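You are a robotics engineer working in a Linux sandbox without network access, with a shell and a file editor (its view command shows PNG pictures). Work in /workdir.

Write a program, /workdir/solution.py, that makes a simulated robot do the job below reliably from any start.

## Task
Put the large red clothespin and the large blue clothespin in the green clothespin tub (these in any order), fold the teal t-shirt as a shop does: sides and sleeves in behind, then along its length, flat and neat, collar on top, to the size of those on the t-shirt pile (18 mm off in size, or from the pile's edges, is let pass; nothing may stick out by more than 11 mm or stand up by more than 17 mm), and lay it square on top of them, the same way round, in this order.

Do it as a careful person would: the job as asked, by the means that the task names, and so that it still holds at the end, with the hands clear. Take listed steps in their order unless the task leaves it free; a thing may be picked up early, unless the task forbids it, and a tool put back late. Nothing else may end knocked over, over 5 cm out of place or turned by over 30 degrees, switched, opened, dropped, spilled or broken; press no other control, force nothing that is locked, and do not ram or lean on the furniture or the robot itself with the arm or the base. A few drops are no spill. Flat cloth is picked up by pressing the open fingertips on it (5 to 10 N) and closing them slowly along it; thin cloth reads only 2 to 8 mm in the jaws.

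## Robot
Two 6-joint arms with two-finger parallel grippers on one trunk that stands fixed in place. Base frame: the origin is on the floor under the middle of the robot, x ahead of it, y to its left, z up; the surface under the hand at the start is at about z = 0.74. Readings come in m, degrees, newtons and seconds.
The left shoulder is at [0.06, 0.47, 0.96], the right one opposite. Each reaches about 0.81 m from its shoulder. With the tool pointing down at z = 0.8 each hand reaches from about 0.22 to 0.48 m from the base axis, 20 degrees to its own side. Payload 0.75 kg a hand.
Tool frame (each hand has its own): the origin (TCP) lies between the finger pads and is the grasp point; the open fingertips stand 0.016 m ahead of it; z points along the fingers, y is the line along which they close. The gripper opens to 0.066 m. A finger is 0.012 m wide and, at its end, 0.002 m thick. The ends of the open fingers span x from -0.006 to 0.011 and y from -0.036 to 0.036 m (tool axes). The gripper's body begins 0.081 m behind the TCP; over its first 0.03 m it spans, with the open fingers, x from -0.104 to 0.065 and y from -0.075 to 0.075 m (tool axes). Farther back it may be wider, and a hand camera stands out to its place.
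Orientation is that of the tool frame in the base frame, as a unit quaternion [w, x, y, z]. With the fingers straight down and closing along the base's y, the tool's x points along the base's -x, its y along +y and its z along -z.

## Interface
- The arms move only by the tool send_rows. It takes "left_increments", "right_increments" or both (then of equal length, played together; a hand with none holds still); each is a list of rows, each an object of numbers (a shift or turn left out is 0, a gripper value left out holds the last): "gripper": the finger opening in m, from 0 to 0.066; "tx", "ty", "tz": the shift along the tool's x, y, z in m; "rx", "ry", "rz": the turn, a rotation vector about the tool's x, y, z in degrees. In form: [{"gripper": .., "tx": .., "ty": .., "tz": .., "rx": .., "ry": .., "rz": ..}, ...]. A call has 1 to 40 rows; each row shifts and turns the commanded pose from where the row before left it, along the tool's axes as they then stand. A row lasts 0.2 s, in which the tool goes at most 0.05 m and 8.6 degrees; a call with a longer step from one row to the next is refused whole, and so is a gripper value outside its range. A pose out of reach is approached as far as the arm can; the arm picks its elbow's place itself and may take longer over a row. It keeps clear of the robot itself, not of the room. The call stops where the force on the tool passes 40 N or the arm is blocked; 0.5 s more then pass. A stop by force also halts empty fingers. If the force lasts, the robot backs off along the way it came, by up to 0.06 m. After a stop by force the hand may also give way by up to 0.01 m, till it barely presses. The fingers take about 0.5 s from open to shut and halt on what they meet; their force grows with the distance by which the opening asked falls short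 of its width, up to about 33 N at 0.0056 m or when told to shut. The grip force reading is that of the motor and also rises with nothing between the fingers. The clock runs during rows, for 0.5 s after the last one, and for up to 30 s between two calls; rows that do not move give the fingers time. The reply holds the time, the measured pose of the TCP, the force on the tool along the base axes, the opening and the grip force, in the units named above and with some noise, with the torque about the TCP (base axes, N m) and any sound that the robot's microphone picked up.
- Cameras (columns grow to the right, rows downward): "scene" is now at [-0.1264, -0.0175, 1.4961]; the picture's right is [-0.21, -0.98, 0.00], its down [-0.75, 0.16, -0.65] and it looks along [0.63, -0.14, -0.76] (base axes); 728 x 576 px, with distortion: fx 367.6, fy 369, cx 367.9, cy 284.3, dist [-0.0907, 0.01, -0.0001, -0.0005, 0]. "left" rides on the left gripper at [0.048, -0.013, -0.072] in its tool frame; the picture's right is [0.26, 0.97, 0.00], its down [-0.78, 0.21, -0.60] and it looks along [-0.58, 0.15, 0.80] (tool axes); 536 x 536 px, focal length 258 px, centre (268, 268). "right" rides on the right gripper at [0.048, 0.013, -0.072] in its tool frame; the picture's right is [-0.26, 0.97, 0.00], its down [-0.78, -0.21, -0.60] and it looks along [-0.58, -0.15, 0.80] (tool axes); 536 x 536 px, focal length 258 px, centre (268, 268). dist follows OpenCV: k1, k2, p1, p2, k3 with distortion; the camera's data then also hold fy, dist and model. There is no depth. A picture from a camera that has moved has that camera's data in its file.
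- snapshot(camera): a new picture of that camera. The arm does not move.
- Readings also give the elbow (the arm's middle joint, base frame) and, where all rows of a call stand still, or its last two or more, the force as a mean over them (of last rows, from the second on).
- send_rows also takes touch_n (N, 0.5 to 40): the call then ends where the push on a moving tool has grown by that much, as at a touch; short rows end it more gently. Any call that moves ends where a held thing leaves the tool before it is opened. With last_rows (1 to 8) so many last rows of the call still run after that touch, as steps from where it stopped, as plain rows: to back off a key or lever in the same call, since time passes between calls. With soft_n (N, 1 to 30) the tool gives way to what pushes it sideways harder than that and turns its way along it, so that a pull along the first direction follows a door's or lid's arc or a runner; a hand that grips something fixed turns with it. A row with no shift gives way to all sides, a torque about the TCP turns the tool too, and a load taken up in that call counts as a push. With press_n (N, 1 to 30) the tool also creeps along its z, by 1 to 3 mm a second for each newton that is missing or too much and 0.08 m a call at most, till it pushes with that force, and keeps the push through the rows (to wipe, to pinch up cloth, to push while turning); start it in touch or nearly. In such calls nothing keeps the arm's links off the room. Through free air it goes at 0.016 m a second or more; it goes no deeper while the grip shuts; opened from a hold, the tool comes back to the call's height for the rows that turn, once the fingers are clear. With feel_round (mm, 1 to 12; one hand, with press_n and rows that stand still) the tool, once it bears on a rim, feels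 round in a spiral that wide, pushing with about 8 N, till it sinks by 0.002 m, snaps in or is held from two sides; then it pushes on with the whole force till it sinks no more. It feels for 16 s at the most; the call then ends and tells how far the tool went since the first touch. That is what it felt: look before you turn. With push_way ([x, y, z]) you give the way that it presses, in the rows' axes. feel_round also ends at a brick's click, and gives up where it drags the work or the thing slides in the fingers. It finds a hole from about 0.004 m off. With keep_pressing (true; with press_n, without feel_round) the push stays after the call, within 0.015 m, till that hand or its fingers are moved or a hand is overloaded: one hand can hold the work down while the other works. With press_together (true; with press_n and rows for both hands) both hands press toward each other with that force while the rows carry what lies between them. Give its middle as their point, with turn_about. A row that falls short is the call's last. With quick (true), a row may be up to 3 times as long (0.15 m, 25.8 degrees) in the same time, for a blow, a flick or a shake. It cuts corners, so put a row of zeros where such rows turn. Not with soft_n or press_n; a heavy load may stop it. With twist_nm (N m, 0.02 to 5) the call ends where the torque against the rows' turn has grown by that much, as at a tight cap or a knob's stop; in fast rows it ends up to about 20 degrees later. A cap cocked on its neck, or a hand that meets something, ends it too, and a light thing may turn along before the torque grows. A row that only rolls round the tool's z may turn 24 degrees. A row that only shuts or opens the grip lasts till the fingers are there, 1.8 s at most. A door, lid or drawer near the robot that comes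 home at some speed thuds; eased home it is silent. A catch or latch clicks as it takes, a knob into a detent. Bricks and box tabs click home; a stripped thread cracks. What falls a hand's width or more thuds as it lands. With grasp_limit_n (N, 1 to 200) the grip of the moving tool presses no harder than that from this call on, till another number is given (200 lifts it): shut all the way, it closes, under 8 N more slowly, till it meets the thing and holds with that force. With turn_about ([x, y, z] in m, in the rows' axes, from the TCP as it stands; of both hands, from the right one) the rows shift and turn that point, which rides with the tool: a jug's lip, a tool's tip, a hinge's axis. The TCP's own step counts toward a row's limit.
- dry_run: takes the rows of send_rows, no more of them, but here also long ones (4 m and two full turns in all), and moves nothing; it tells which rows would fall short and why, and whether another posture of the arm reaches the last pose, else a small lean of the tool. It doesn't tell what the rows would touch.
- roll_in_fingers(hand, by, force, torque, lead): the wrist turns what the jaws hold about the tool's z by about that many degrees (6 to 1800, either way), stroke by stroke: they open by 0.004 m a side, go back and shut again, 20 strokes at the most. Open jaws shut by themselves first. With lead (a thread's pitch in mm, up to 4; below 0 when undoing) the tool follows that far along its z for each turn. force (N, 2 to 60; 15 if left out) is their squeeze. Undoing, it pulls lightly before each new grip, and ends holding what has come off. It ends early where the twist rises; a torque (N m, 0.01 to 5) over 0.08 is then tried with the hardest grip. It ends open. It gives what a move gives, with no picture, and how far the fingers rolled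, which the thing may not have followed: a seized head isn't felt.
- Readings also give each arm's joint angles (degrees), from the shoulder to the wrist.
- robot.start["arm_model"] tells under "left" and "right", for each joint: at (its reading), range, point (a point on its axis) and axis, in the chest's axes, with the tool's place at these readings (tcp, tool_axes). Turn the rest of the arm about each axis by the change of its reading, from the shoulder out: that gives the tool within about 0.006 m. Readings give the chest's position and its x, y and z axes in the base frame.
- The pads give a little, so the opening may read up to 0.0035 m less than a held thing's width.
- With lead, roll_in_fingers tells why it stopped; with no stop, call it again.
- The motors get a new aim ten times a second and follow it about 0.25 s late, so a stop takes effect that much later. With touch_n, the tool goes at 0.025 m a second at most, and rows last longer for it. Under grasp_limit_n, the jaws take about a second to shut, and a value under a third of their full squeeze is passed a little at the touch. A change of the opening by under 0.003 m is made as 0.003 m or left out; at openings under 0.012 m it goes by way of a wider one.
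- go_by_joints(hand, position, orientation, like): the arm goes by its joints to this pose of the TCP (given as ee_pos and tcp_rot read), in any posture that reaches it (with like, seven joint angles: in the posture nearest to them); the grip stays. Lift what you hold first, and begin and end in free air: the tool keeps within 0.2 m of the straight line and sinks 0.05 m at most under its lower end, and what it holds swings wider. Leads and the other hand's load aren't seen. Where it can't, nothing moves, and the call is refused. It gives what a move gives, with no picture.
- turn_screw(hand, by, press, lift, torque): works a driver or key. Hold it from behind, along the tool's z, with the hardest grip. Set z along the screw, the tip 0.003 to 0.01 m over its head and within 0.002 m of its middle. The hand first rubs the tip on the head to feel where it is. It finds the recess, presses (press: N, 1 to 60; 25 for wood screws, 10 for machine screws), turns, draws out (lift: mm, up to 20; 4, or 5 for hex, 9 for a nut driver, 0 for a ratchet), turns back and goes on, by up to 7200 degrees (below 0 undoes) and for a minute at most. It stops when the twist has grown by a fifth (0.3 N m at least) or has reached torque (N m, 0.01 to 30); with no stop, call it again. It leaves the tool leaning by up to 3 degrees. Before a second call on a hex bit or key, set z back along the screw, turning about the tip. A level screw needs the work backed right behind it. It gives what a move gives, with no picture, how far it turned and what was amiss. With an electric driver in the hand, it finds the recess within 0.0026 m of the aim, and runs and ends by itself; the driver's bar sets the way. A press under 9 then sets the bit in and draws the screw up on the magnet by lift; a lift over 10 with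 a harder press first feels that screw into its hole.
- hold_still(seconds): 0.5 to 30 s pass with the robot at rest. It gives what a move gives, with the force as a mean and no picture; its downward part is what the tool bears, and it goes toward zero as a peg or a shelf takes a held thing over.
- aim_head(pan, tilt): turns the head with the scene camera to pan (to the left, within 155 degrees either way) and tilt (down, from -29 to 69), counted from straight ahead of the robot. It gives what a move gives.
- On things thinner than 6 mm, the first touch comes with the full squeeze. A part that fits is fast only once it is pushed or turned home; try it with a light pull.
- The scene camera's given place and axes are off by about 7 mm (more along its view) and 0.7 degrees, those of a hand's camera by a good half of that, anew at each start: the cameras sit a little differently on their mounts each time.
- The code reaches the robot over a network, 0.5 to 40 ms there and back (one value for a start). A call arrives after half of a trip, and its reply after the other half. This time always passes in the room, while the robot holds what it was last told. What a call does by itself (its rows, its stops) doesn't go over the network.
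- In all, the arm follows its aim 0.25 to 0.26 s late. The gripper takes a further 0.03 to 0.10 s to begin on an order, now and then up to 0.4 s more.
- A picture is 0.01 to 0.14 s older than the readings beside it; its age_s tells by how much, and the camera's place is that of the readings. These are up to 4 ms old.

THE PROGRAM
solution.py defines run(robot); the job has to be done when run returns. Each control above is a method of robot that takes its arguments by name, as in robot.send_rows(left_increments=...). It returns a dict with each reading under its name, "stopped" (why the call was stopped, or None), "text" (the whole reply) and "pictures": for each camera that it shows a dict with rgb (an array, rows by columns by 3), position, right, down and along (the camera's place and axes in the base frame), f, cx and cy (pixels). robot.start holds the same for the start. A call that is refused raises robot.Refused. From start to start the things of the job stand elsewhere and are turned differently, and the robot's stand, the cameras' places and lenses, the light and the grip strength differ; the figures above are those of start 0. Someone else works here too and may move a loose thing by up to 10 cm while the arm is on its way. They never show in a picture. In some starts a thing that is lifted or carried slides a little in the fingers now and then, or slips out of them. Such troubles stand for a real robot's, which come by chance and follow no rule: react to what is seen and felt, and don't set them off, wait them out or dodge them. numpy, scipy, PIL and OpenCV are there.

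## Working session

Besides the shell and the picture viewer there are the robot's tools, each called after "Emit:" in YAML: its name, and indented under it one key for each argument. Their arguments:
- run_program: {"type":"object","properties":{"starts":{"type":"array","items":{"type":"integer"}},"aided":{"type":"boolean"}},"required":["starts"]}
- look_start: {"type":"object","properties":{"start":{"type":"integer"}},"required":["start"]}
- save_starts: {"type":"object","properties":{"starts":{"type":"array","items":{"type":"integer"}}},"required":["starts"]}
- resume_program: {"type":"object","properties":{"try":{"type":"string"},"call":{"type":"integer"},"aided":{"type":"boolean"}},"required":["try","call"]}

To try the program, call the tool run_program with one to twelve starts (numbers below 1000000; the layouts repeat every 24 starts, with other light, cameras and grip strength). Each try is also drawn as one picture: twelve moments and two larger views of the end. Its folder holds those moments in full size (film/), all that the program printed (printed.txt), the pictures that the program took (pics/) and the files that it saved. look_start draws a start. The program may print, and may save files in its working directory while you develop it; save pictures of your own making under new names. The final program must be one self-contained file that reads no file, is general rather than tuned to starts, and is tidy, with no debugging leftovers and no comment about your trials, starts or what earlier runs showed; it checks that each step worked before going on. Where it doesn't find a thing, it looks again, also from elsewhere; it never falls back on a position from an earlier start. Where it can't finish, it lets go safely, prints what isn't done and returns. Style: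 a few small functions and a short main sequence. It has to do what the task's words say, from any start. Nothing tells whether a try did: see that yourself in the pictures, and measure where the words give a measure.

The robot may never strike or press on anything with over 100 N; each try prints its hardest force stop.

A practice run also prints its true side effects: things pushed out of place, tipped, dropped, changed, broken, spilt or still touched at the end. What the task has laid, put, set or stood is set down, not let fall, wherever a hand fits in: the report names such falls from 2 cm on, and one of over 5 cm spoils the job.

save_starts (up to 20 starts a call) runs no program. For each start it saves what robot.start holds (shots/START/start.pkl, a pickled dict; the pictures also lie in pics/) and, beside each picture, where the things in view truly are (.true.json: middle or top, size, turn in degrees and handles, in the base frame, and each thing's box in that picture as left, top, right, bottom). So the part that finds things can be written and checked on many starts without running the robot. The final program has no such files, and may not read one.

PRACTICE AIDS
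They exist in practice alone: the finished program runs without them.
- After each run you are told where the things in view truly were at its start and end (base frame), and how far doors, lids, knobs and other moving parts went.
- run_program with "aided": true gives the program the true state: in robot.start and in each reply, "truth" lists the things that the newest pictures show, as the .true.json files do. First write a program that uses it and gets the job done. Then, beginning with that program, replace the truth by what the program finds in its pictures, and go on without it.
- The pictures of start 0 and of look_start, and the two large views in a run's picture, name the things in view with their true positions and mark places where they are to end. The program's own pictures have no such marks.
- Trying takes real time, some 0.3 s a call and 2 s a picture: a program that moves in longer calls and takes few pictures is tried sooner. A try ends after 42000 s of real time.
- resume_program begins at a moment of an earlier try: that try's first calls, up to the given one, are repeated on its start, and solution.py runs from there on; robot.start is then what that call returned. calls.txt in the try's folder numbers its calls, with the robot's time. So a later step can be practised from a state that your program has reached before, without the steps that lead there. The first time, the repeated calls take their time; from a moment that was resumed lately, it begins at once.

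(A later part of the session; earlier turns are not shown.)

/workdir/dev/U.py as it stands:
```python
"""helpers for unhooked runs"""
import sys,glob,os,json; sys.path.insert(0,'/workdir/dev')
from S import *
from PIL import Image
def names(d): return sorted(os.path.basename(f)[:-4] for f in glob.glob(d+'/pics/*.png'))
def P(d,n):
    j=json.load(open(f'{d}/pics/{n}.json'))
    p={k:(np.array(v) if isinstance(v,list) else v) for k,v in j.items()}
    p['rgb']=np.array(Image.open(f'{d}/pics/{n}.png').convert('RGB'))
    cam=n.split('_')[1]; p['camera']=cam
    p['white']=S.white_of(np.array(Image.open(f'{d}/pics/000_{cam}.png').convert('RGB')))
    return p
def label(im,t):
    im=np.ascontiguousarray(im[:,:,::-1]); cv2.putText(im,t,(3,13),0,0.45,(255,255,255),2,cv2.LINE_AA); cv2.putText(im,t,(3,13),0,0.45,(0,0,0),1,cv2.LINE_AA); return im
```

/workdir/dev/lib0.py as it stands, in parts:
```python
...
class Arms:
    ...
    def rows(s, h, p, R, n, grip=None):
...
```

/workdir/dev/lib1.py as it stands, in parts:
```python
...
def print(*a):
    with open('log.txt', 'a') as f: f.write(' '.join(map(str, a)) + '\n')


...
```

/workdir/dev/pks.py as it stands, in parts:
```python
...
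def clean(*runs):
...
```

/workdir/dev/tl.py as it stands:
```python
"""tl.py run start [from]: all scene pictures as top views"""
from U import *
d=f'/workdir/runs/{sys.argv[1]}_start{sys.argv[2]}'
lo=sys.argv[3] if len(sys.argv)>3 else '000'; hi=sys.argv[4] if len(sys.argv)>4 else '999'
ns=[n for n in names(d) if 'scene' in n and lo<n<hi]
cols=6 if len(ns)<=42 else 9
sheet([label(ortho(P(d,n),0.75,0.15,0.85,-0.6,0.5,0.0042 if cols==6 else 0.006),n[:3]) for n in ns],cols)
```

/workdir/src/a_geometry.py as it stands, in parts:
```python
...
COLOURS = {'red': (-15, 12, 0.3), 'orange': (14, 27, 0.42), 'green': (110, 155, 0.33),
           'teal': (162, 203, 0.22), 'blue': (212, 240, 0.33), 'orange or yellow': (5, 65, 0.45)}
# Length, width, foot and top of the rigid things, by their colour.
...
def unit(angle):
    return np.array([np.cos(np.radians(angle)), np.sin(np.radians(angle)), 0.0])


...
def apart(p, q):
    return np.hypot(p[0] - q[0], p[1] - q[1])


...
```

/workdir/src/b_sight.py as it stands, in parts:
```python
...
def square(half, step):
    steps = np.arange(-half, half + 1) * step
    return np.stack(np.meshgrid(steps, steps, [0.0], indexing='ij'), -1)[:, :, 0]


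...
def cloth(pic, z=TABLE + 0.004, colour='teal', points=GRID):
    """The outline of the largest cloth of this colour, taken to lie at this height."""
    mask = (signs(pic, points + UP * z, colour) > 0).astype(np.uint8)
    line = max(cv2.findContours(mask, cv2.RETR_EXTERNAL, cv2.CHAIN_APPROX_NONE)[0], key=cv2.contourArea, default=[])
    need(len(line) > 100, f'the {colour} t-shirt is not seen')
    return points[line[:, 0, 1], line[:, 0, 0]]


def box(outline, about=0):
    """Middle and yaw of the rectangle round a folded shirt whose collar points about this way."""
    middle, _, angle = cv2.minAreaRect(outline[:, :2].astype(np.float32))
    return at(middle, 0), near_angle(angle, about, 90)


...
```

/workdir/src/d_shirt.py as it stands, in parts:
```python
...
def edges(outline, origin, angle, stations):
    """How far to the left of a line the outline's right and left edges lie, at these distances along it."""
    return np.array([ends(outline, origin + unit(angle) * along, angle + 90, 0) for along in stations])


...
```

```bash
cd /workdir; grep -rhoE "\{'name': 'folded (orange|yellow)[^}]*\}" runs/00*/*.txt | head -3; grep -rhoE '\{"name": "[^"]*(folded|pile)[^}]*\}' shots start0 --include=*.json | head -5; grep -rhoE "\{'name': '[^']*pile[^}]*\}" runs/0*/*.txt | head -3; cat dev/hooks.py | head -70
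```

```text
{'name': 'folded orange t-shirt', 'centre': [0.491, -0.525, 0.771], 'size': [0.215, 0.244, 0.021], 'yaw': -92.0, 'tilt': 0, 'foot_top_z': [0.761, 0.781]}
{'name': 'folded yellow t-shirt', 'centre': [0.5, -0.524, 0.75], 'size': [0.215, 0.244, 0.021], 'yaw': -95.0, 'tilt': 0, 'foot_top_z': [0.738, 0.762]}
{"name": "folded orange t-shirt", "centre": [0.413, -0.352, 0.771], "size": [0.215, 0.244, 0.021], "yaw": -119.0, "tilt": 0, "foot_top_z": [0.761, 0.781], "box": [520, 211, 633, 321]}
{"name": "folded yellow t-shirt", "centre": [0.423, -0.349, 0.75], "size": [0.215, 0.244, 0.021], "yaw": -122.0, "tilt": 0, "foot_top_z": [0.738, 0.762], "box": [515, 219, 592, 322]}
{"name": "folded orange t-shirt", "centre": [0.413, -0.352, 0.771], "size": [0.215, 0.244, 0.021], "yaw": -119.0, "tilt": 0, "foot_top_z": [0.761, 0.781], "box": [0, 216, 86, 336]}
{"name": "folded yellow t-shirt", "centre": [0.423, -0.349, 0.75], "size": [0.215, 0.244, 0.021], "yaw": -122.0, "tilt": 0, "foot_top_z": [0.738, 0.762], "box": [0, 209, 100, 288]}
{"name": "folded orange t-shirt", "centre": [0.413, -0.352, 0.771], "size": [0.215, 0.244, 0.021], "yaw": -119.0, "tilt": 0, "foot_top_z": [0.761, 0.781]}

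# ================================================================ development hooks
import sys, time
LAYOUT = {(0.553, 0.215): 0, (0.531, 0.215): 1, (0.615, 0.159): 2, (0.46, 0.087): 3, (0.554, 0.218): 4, (0.544, 0.256): 5, (0.586, 0.096): 6, (0.534, 0.153): 7, (0.541, 0.194): 8, (0.449, 0.037): 9, (0.465, 0.265): 10, (0.522, 0.044): 11, (0.604, 0.17): 12, (0.545, 0.276): 13, (0.592, 0.271): 14, (0.564, 0.336): 15, (0.532, 0.129): 16, (0.576, 0.312): 17, (0.461, 0.0): 18, (0.631, 0.127): 19, (0.571, 0.119): 20, (0.639, 0.137): 21, (0.577, 0.123): 22, (0.463, 0.253): 23}
DEV = type('Dev', (), dict(n=0, t0=time.time(), truth=None, tags={}, arms=None, layout=None, pile={}))

def log(*a):
    with open('log.txt', 'a') as f: f.write(' '.join(str(np.round(x, 3)) if isinstance(x, (np.ndarray, float)) else str(x) for x in a) + '\n')

class Spy:
    def __init__(s, robot): s.robot, s.start, s.Refused = robot, robot.start, robot.Refused
    def __getattr__(s, name):
        def call(**kw):
            r = getattr(s.robot, name)(**kw); DEV.n += 1
            for t in r.get('truth', []):
                if 'teal' in t['name']: DEV.truth = t
                if 'folded' in t['name']: DEV.pile[t['name'].split()[1]] = t
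            if name == 'send_rows':
                A = DEV.arms; A.reading = r
                for h in HANDS:
                    if h + '_increments' in kw:
                        p = A.pose(h)
                        log(f"#{DEV.n} t={r['t']} r={time.time()-DEV.t0:.0f} {h[0]} {np.round(p[:3],3)} {np.round(p[3:]).astype(int)} err={np.round((p-A.aim[h])[:3]*1000).astype(int)} F={r[h+'_wrist_force']} w={A.width(h)}")
                x = ' | '.join(l for l in r['text'].split('\n') if not l.startswith(('left_', 'right_', 'chest', 'head', 'stops so far', 'left joints', 'right joints', 't:')))
                if x: log('   !!', x[:220])
            return r
        return call

_look, _init = Arms.look, Arms.__init__
def _new_init(s, robot):
    DEV.arms = s; _init(s, robot)
def _new_look(s, camera='scene', tag=None):
    pic = _look(s, camera)
    if tag is None:
        f = sys._getframe(1)
        while f.f_code.co_name in ('hover', 'pinch', 'wrapped', '<genexpr>', 'search'): f = f.f_back
        name = f.f_code.co_name.replace('_', '') + ('' if camera == 'scene' else camera[0].upper())
        DEV.tags[name] = DEV.tags.get(name, -1) + 1; tag = f'{name}{DEV.tags[name]}'
    t = DEV.truth
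    log(f"#{DEV.n} snap {camera} {tag}", *([f"own={t['own_corners']} neck={t['neck']} open={t['lies_open']} top={t['top_z']}", t.get('corners') if tag.startswith('end') else ''] if t and camera == 'scene' else []), pic['error'] if camera == 'scene' else '')
    if camera == 'scene' and DEV.pile and not tag.startswith(('find', 'overtub', 'layout', 'spread', 'take', 'foldsides')):
        log('   PILE', tag, {k: [b for a, b in v.items() if a not in ('name', 'box', 'size')] for k, v in DEV.pile.items()})
    np.savez_compressed(f'tag_{tag}.npz', **{k: np.array(v) for k, v in pic.items() if k in ('white', 'rgb', 'position', 'right', 'down', 'along', 'f', 'fy', 'cx', 'cy', 'dist')})
    return pic
Arms.look, Arms.__init__ = _new_look, _new_init

def brief(x):
    if isinstance(x, np.ndarray): return np.round(x, 3).tolist() if x.size < 7 else '[..]'
    if isinstance(x, (float, np.floating)): return round(float(x), 3)
    if isinstance(x, dict): return 'pic' if 'rgb' in x else {k: brief(v) for k, v in x.items()}
    if isinstance(x, (tuple, list)): return [brief(v) for v in x]
    if isinstance(x, Arms): return 'A'
    if isinstance(x, Site): return 'S'
    if hasattr(x, '__name__'): return x.__name__
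    return brief(vars(x)) if hasattr(x, '__dict__') else x

def trace(name, enter=True):
    f = globals()[name]
    def wrapped(*a, **k):
        if enter: log('>>', name, brief(a[1:]))
        try: r = f(*a, **k)
        except Miss as m:
            log('MISS', name, m); raise
        if r is not None or not enter: log('<<', name, brief(r))
        return r
    wrapped.__name__ = name; globals()[name] = wrapped

def start_tracing():
    for n in 'stow_pin carry_tub spread turn_over lay_by_hem draw_left lay_by_side fold_sides take_middle lay_on_pile push_pile put_down pinch pull_off put_pile_back'.split(): trace(n)
    for n in 'locate in_tub offset hem_angle fold_lines front_rib box strip_of table_edges tips_aside'.split(): trace(n, False)
```

```bash
cd /workdir/dev; cat > /tmp/q.py <<'E'
from pks import *
last={}
for k in clean('038'): last[int(k['name'][4:7])]=k
for s in range(212,224):
    if s==220: continue
    d=f'/workdir/runs/038_start{s}'; alln=names(d); k=last[s]
    i=max(j for j,n in enumerate(alln) if n.endswith('right'))
    yaw=k['yaw']; rows=[]; prev=None
    for n in [n for n in alln[i+1:] if 'scene' in n]:
        p=P(d,n); o=S.cloth(p,S.PILE_TOP+0.014); m,yaw=S.box(o,yaw)
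        if prev is not None and S.apart(m,prev)<0.03: continue
        prev=m; v=S.unit(yaw+90); u=S.unit(yaw)
        t=((p['position']-m)@v)/(p['position'][2]-0.795)
        ws=np.diff(S.edges(o,m,yaw,np.arange(-0.09,0.091,0.01)))[:,0]
        rows.append((t,np.ptp(o@v),ws.mean(),ws.min(),ws.max()))
    R=np.array(rows)
    cells=S.square(250,0.001)[130:330]
    points=k['m']+cells[...,:1]*S.UP+cells[...,1:2]*S.unit(k['yaw'])
    shirt,pile=(S.cloth(k['side'],0.8,c,points[:r])@np.c_[S.unit(k['yaw']),S.UP] for c,r in (('teal',200),('orange or yellow',110)))
    pile=cv2.moments(pile.astype(np.float32)); tilt=pile['mu11']/pile['mu20']+0.06
    top=(shirt[:,1]-(shirt[:,0]-pile['m10']/pile['m00'])*tilt).max()-0.765*pile['m01']/pile['m00']
    print(s,' | '.join(f't={r[0]:.2f} box={r[1]*1000:.0f} mean={r[2]*1000:.0f} ({r[3]*1000:.0f}..{r[4]*1000:.0f})' for r in R),' top',round(0.74+top,3))
E
PYTHONPATH=.:$PYTHONPATH python3 /tmp/q.py
python3 - <<'E'
import cv2,numpy as np
ims=[]
for s in range(212,224):
    im=cv2.imread(f'/workdir/runs/038_start{s}/film.png')[600:1000,760:1160].copy()
    cv2.putText(im,str(s),(5,20),0,0.7,(255,255,255),2); ims.append(im)
cv2.imwrite('/tmp/m.png',np.vstack([np.hstack(ims[k:k+4]) for k in (0,4,8)]))
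E
```

```text
212 t=0.62 box=216 mean=204 (188..214) | t=0.76 box=216 mean=206 (194..215) | t=0.27 box=214 mean=204 (194..214)  top 0.806
213 t=0.49 box=232 mean=208 (182..232) | t=0.93 box=234 mean=212 (188..234) | t=1.04 box=232 mean=212 (192..231) | t=0.72 box=226 mean=208 (184..226)  top 0.807
214 t=0.60 box=225 mean=207 (195..217) | t=0.69 box=225 mean=207 (195..217) | t=0.80 box=227 mean=208 (196..218) | t=0.88 box=227 mean=208 (196..218)  top 0.816
215 t=0.50 box=218 mean=204 (195..216) | t=0.68 box=219 mean=204 (195..214) | t=0.76 box=218 mean=203 (195..214)  top 0.809
216 t=0.60 box=214 mean=206 (195..213) | t=0.80 box=216 mean=207 (198..214) | t=0.74 box=212 mean=205 (196..212)  top 0.815
217 t=0.49 box=234 mean=210 (193..229) | t=0.62 box=233 mean=210 (194..228) | t=1.19 box=248 mean=223 (207..238)  top 0.811
218 t=0.54 box=232 mean=211 (197..230) | t=0.62 box=232 mean=212 (198..231) | t=0.90 box=239 mean=216 (203..237) | t=1.18 box=246 mean=222 (206..244)  top 0.813
219 t=0.60 box=223 mean=212 (199..218) | t=0.51 box=221 mean=210 (198..217) | t=0.80 box=227 mean=214 (203..219)  top 0.806
221 t=0.60 box=234 mean=216 (200..229) | t=0.80 box=235 mean=218 (203..229) | t=0.72 box=234 mean=216 (198..230)  top 0.812
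222 t=0.48 box=232 mean=211 (189..231) | t=0.66 box=234 mean=212 (190..233) | t=0.93 box=238 mean=217 (195..238) | t=1.12 box=242 mean=219 (199..242)  top 0.803
223 t=0.54 box=219 mean=207 (194..218) | t=0.90 box=224 mean=210 (196..220) | t=1.03 box=224 mean=211 (197..222) | t=1.06 box=224 mean=211 (198..222)  top 0.81
```

View /tmp/m.png

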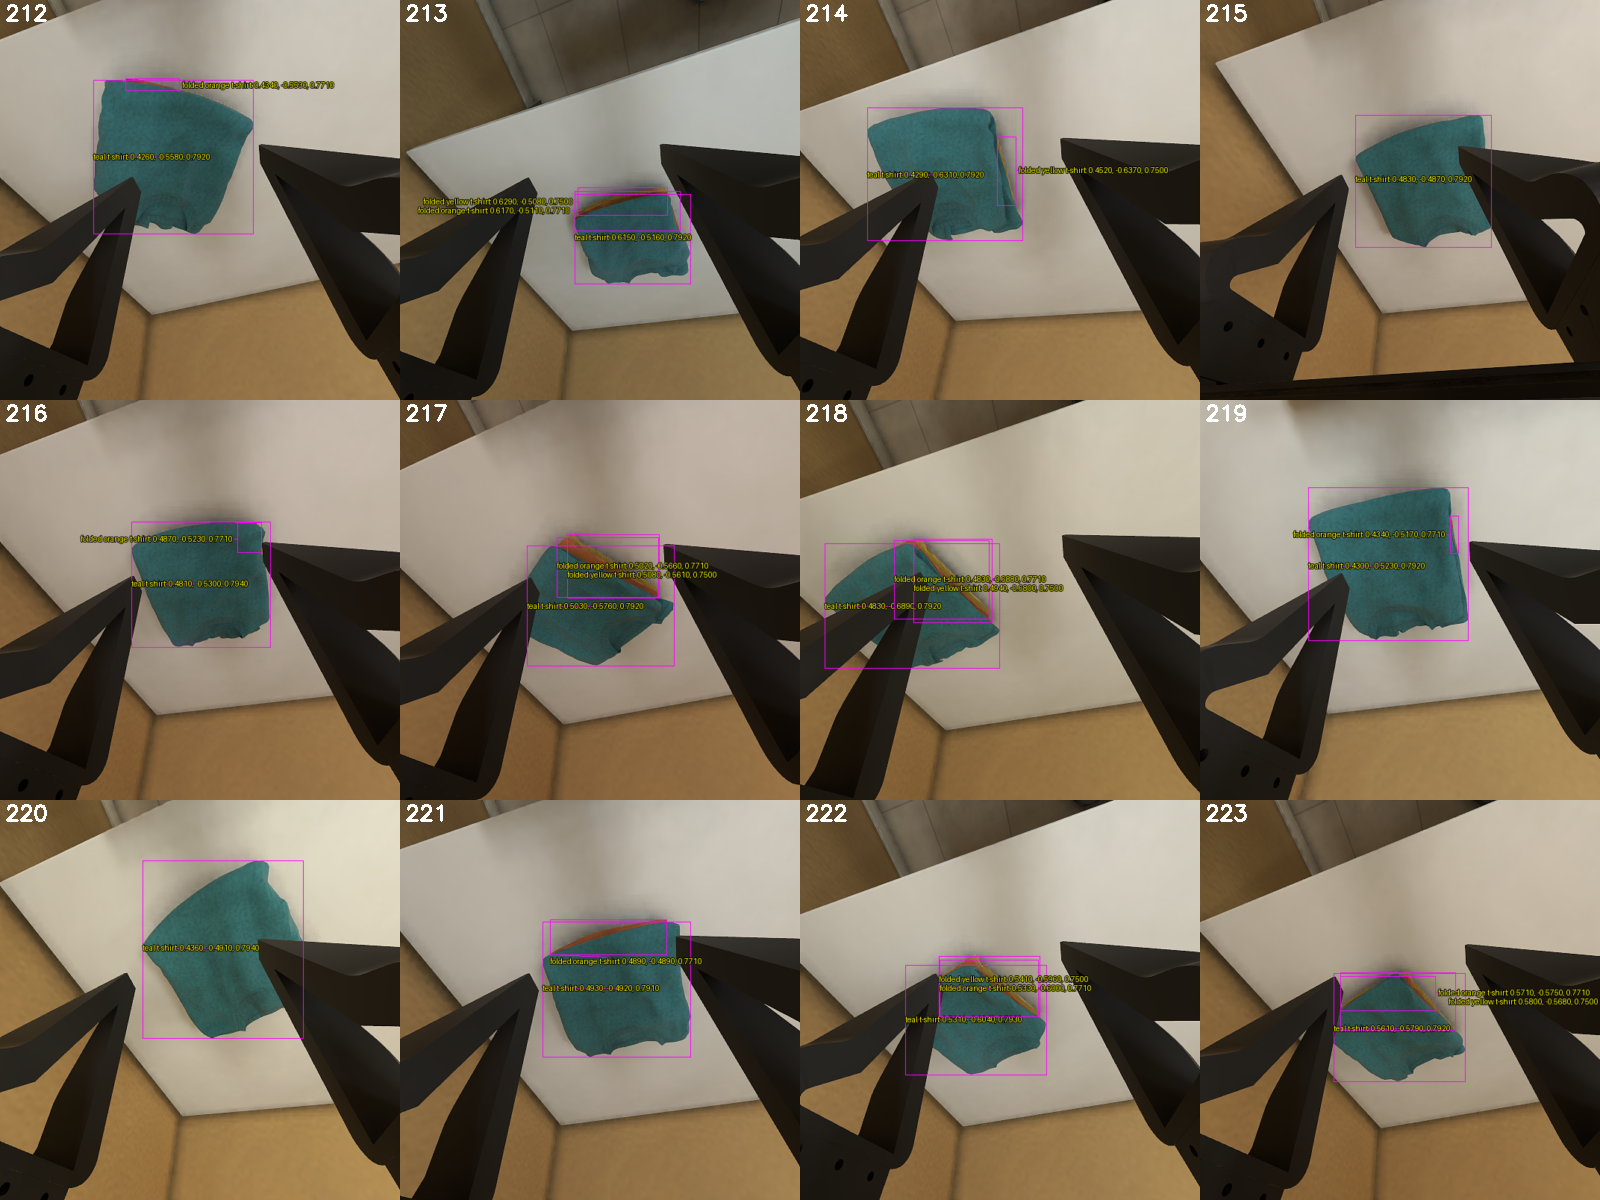

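```bash
cd /workdir; cmp solution.py runs/038_start220/solution.py && echo "same as run"; grep -nE "open\(|savez|imwrite|truth|debug|TODO|print\(" solution.py; python3 -m pyflakes solution.py 2>&1 | head -3; cut -d' ' -f4- runs/038_start220/calls.txt | sort | uniq -c; cd dev; python3 tl.py 038 213; cp /tmp/m.png /tmp/m1.png; python3 tl.py 038 220 090 200; cp /tmp/m.png /tmp/m2.png
```

```text
same as run
209:def footprint(pic, colour, points):
230:    seen = footprint(pic, colour, points)
1204:        print(f'Not done: {what} ({trouble})')
python3.13: No module named pyflakes
      1 aim_head
    466 send_rows
    240 snapshot
```

View /tmp/m1.png

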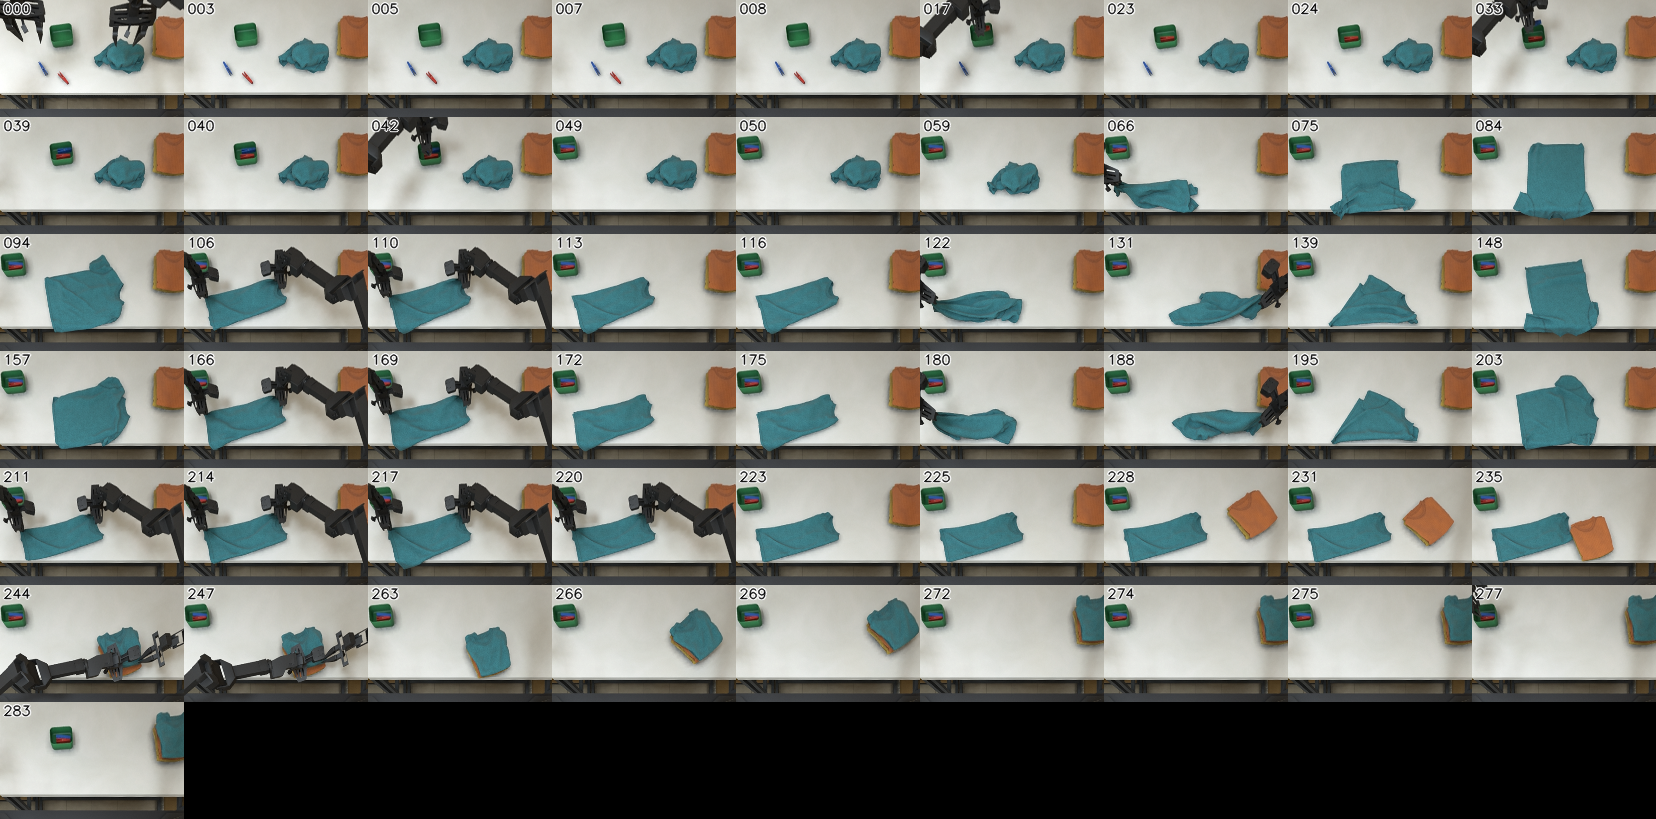

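View /workdir/runs/038_start220/film.png

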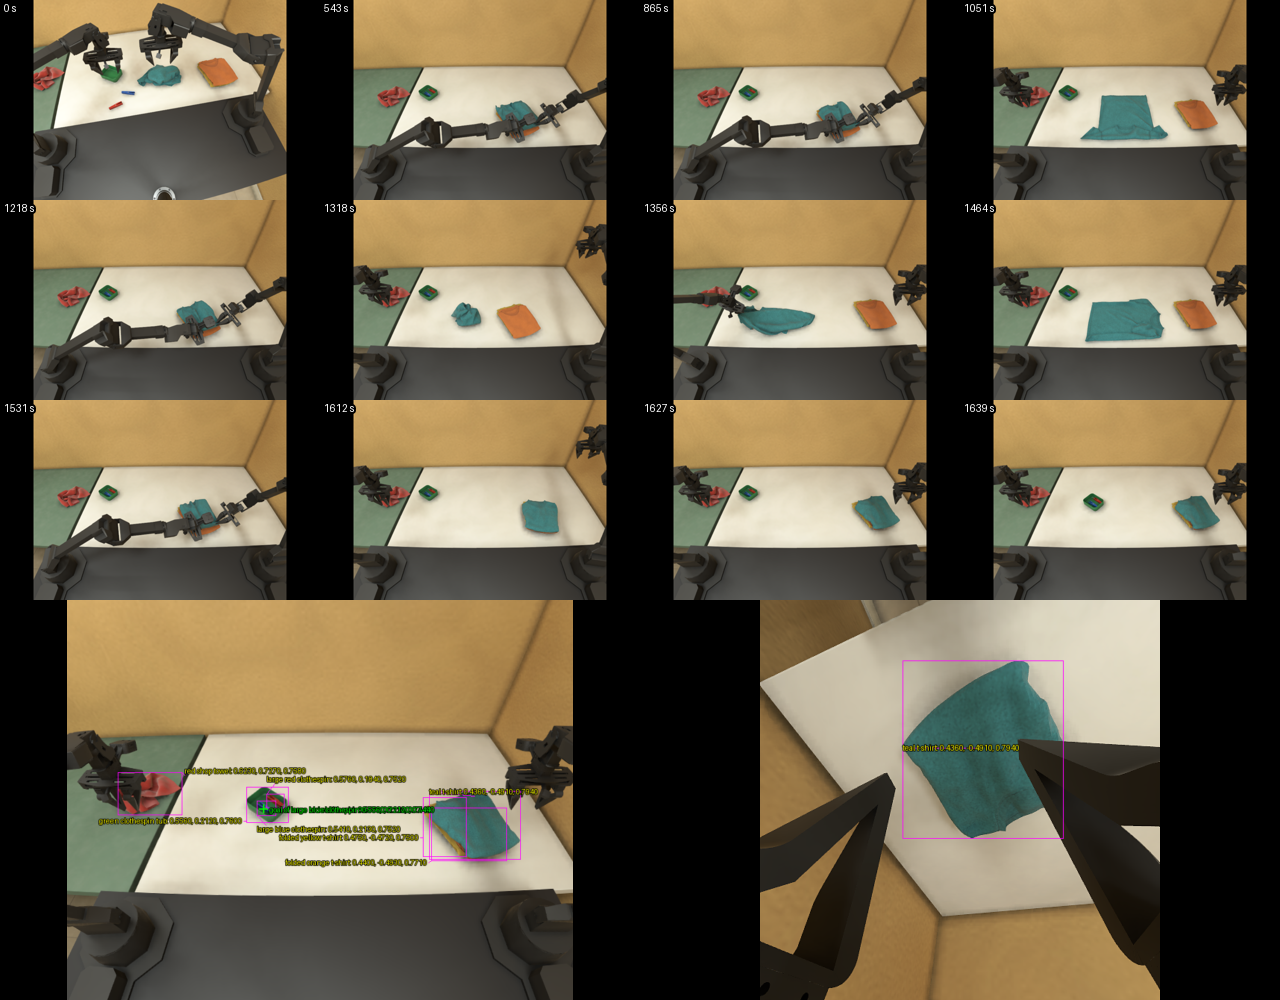

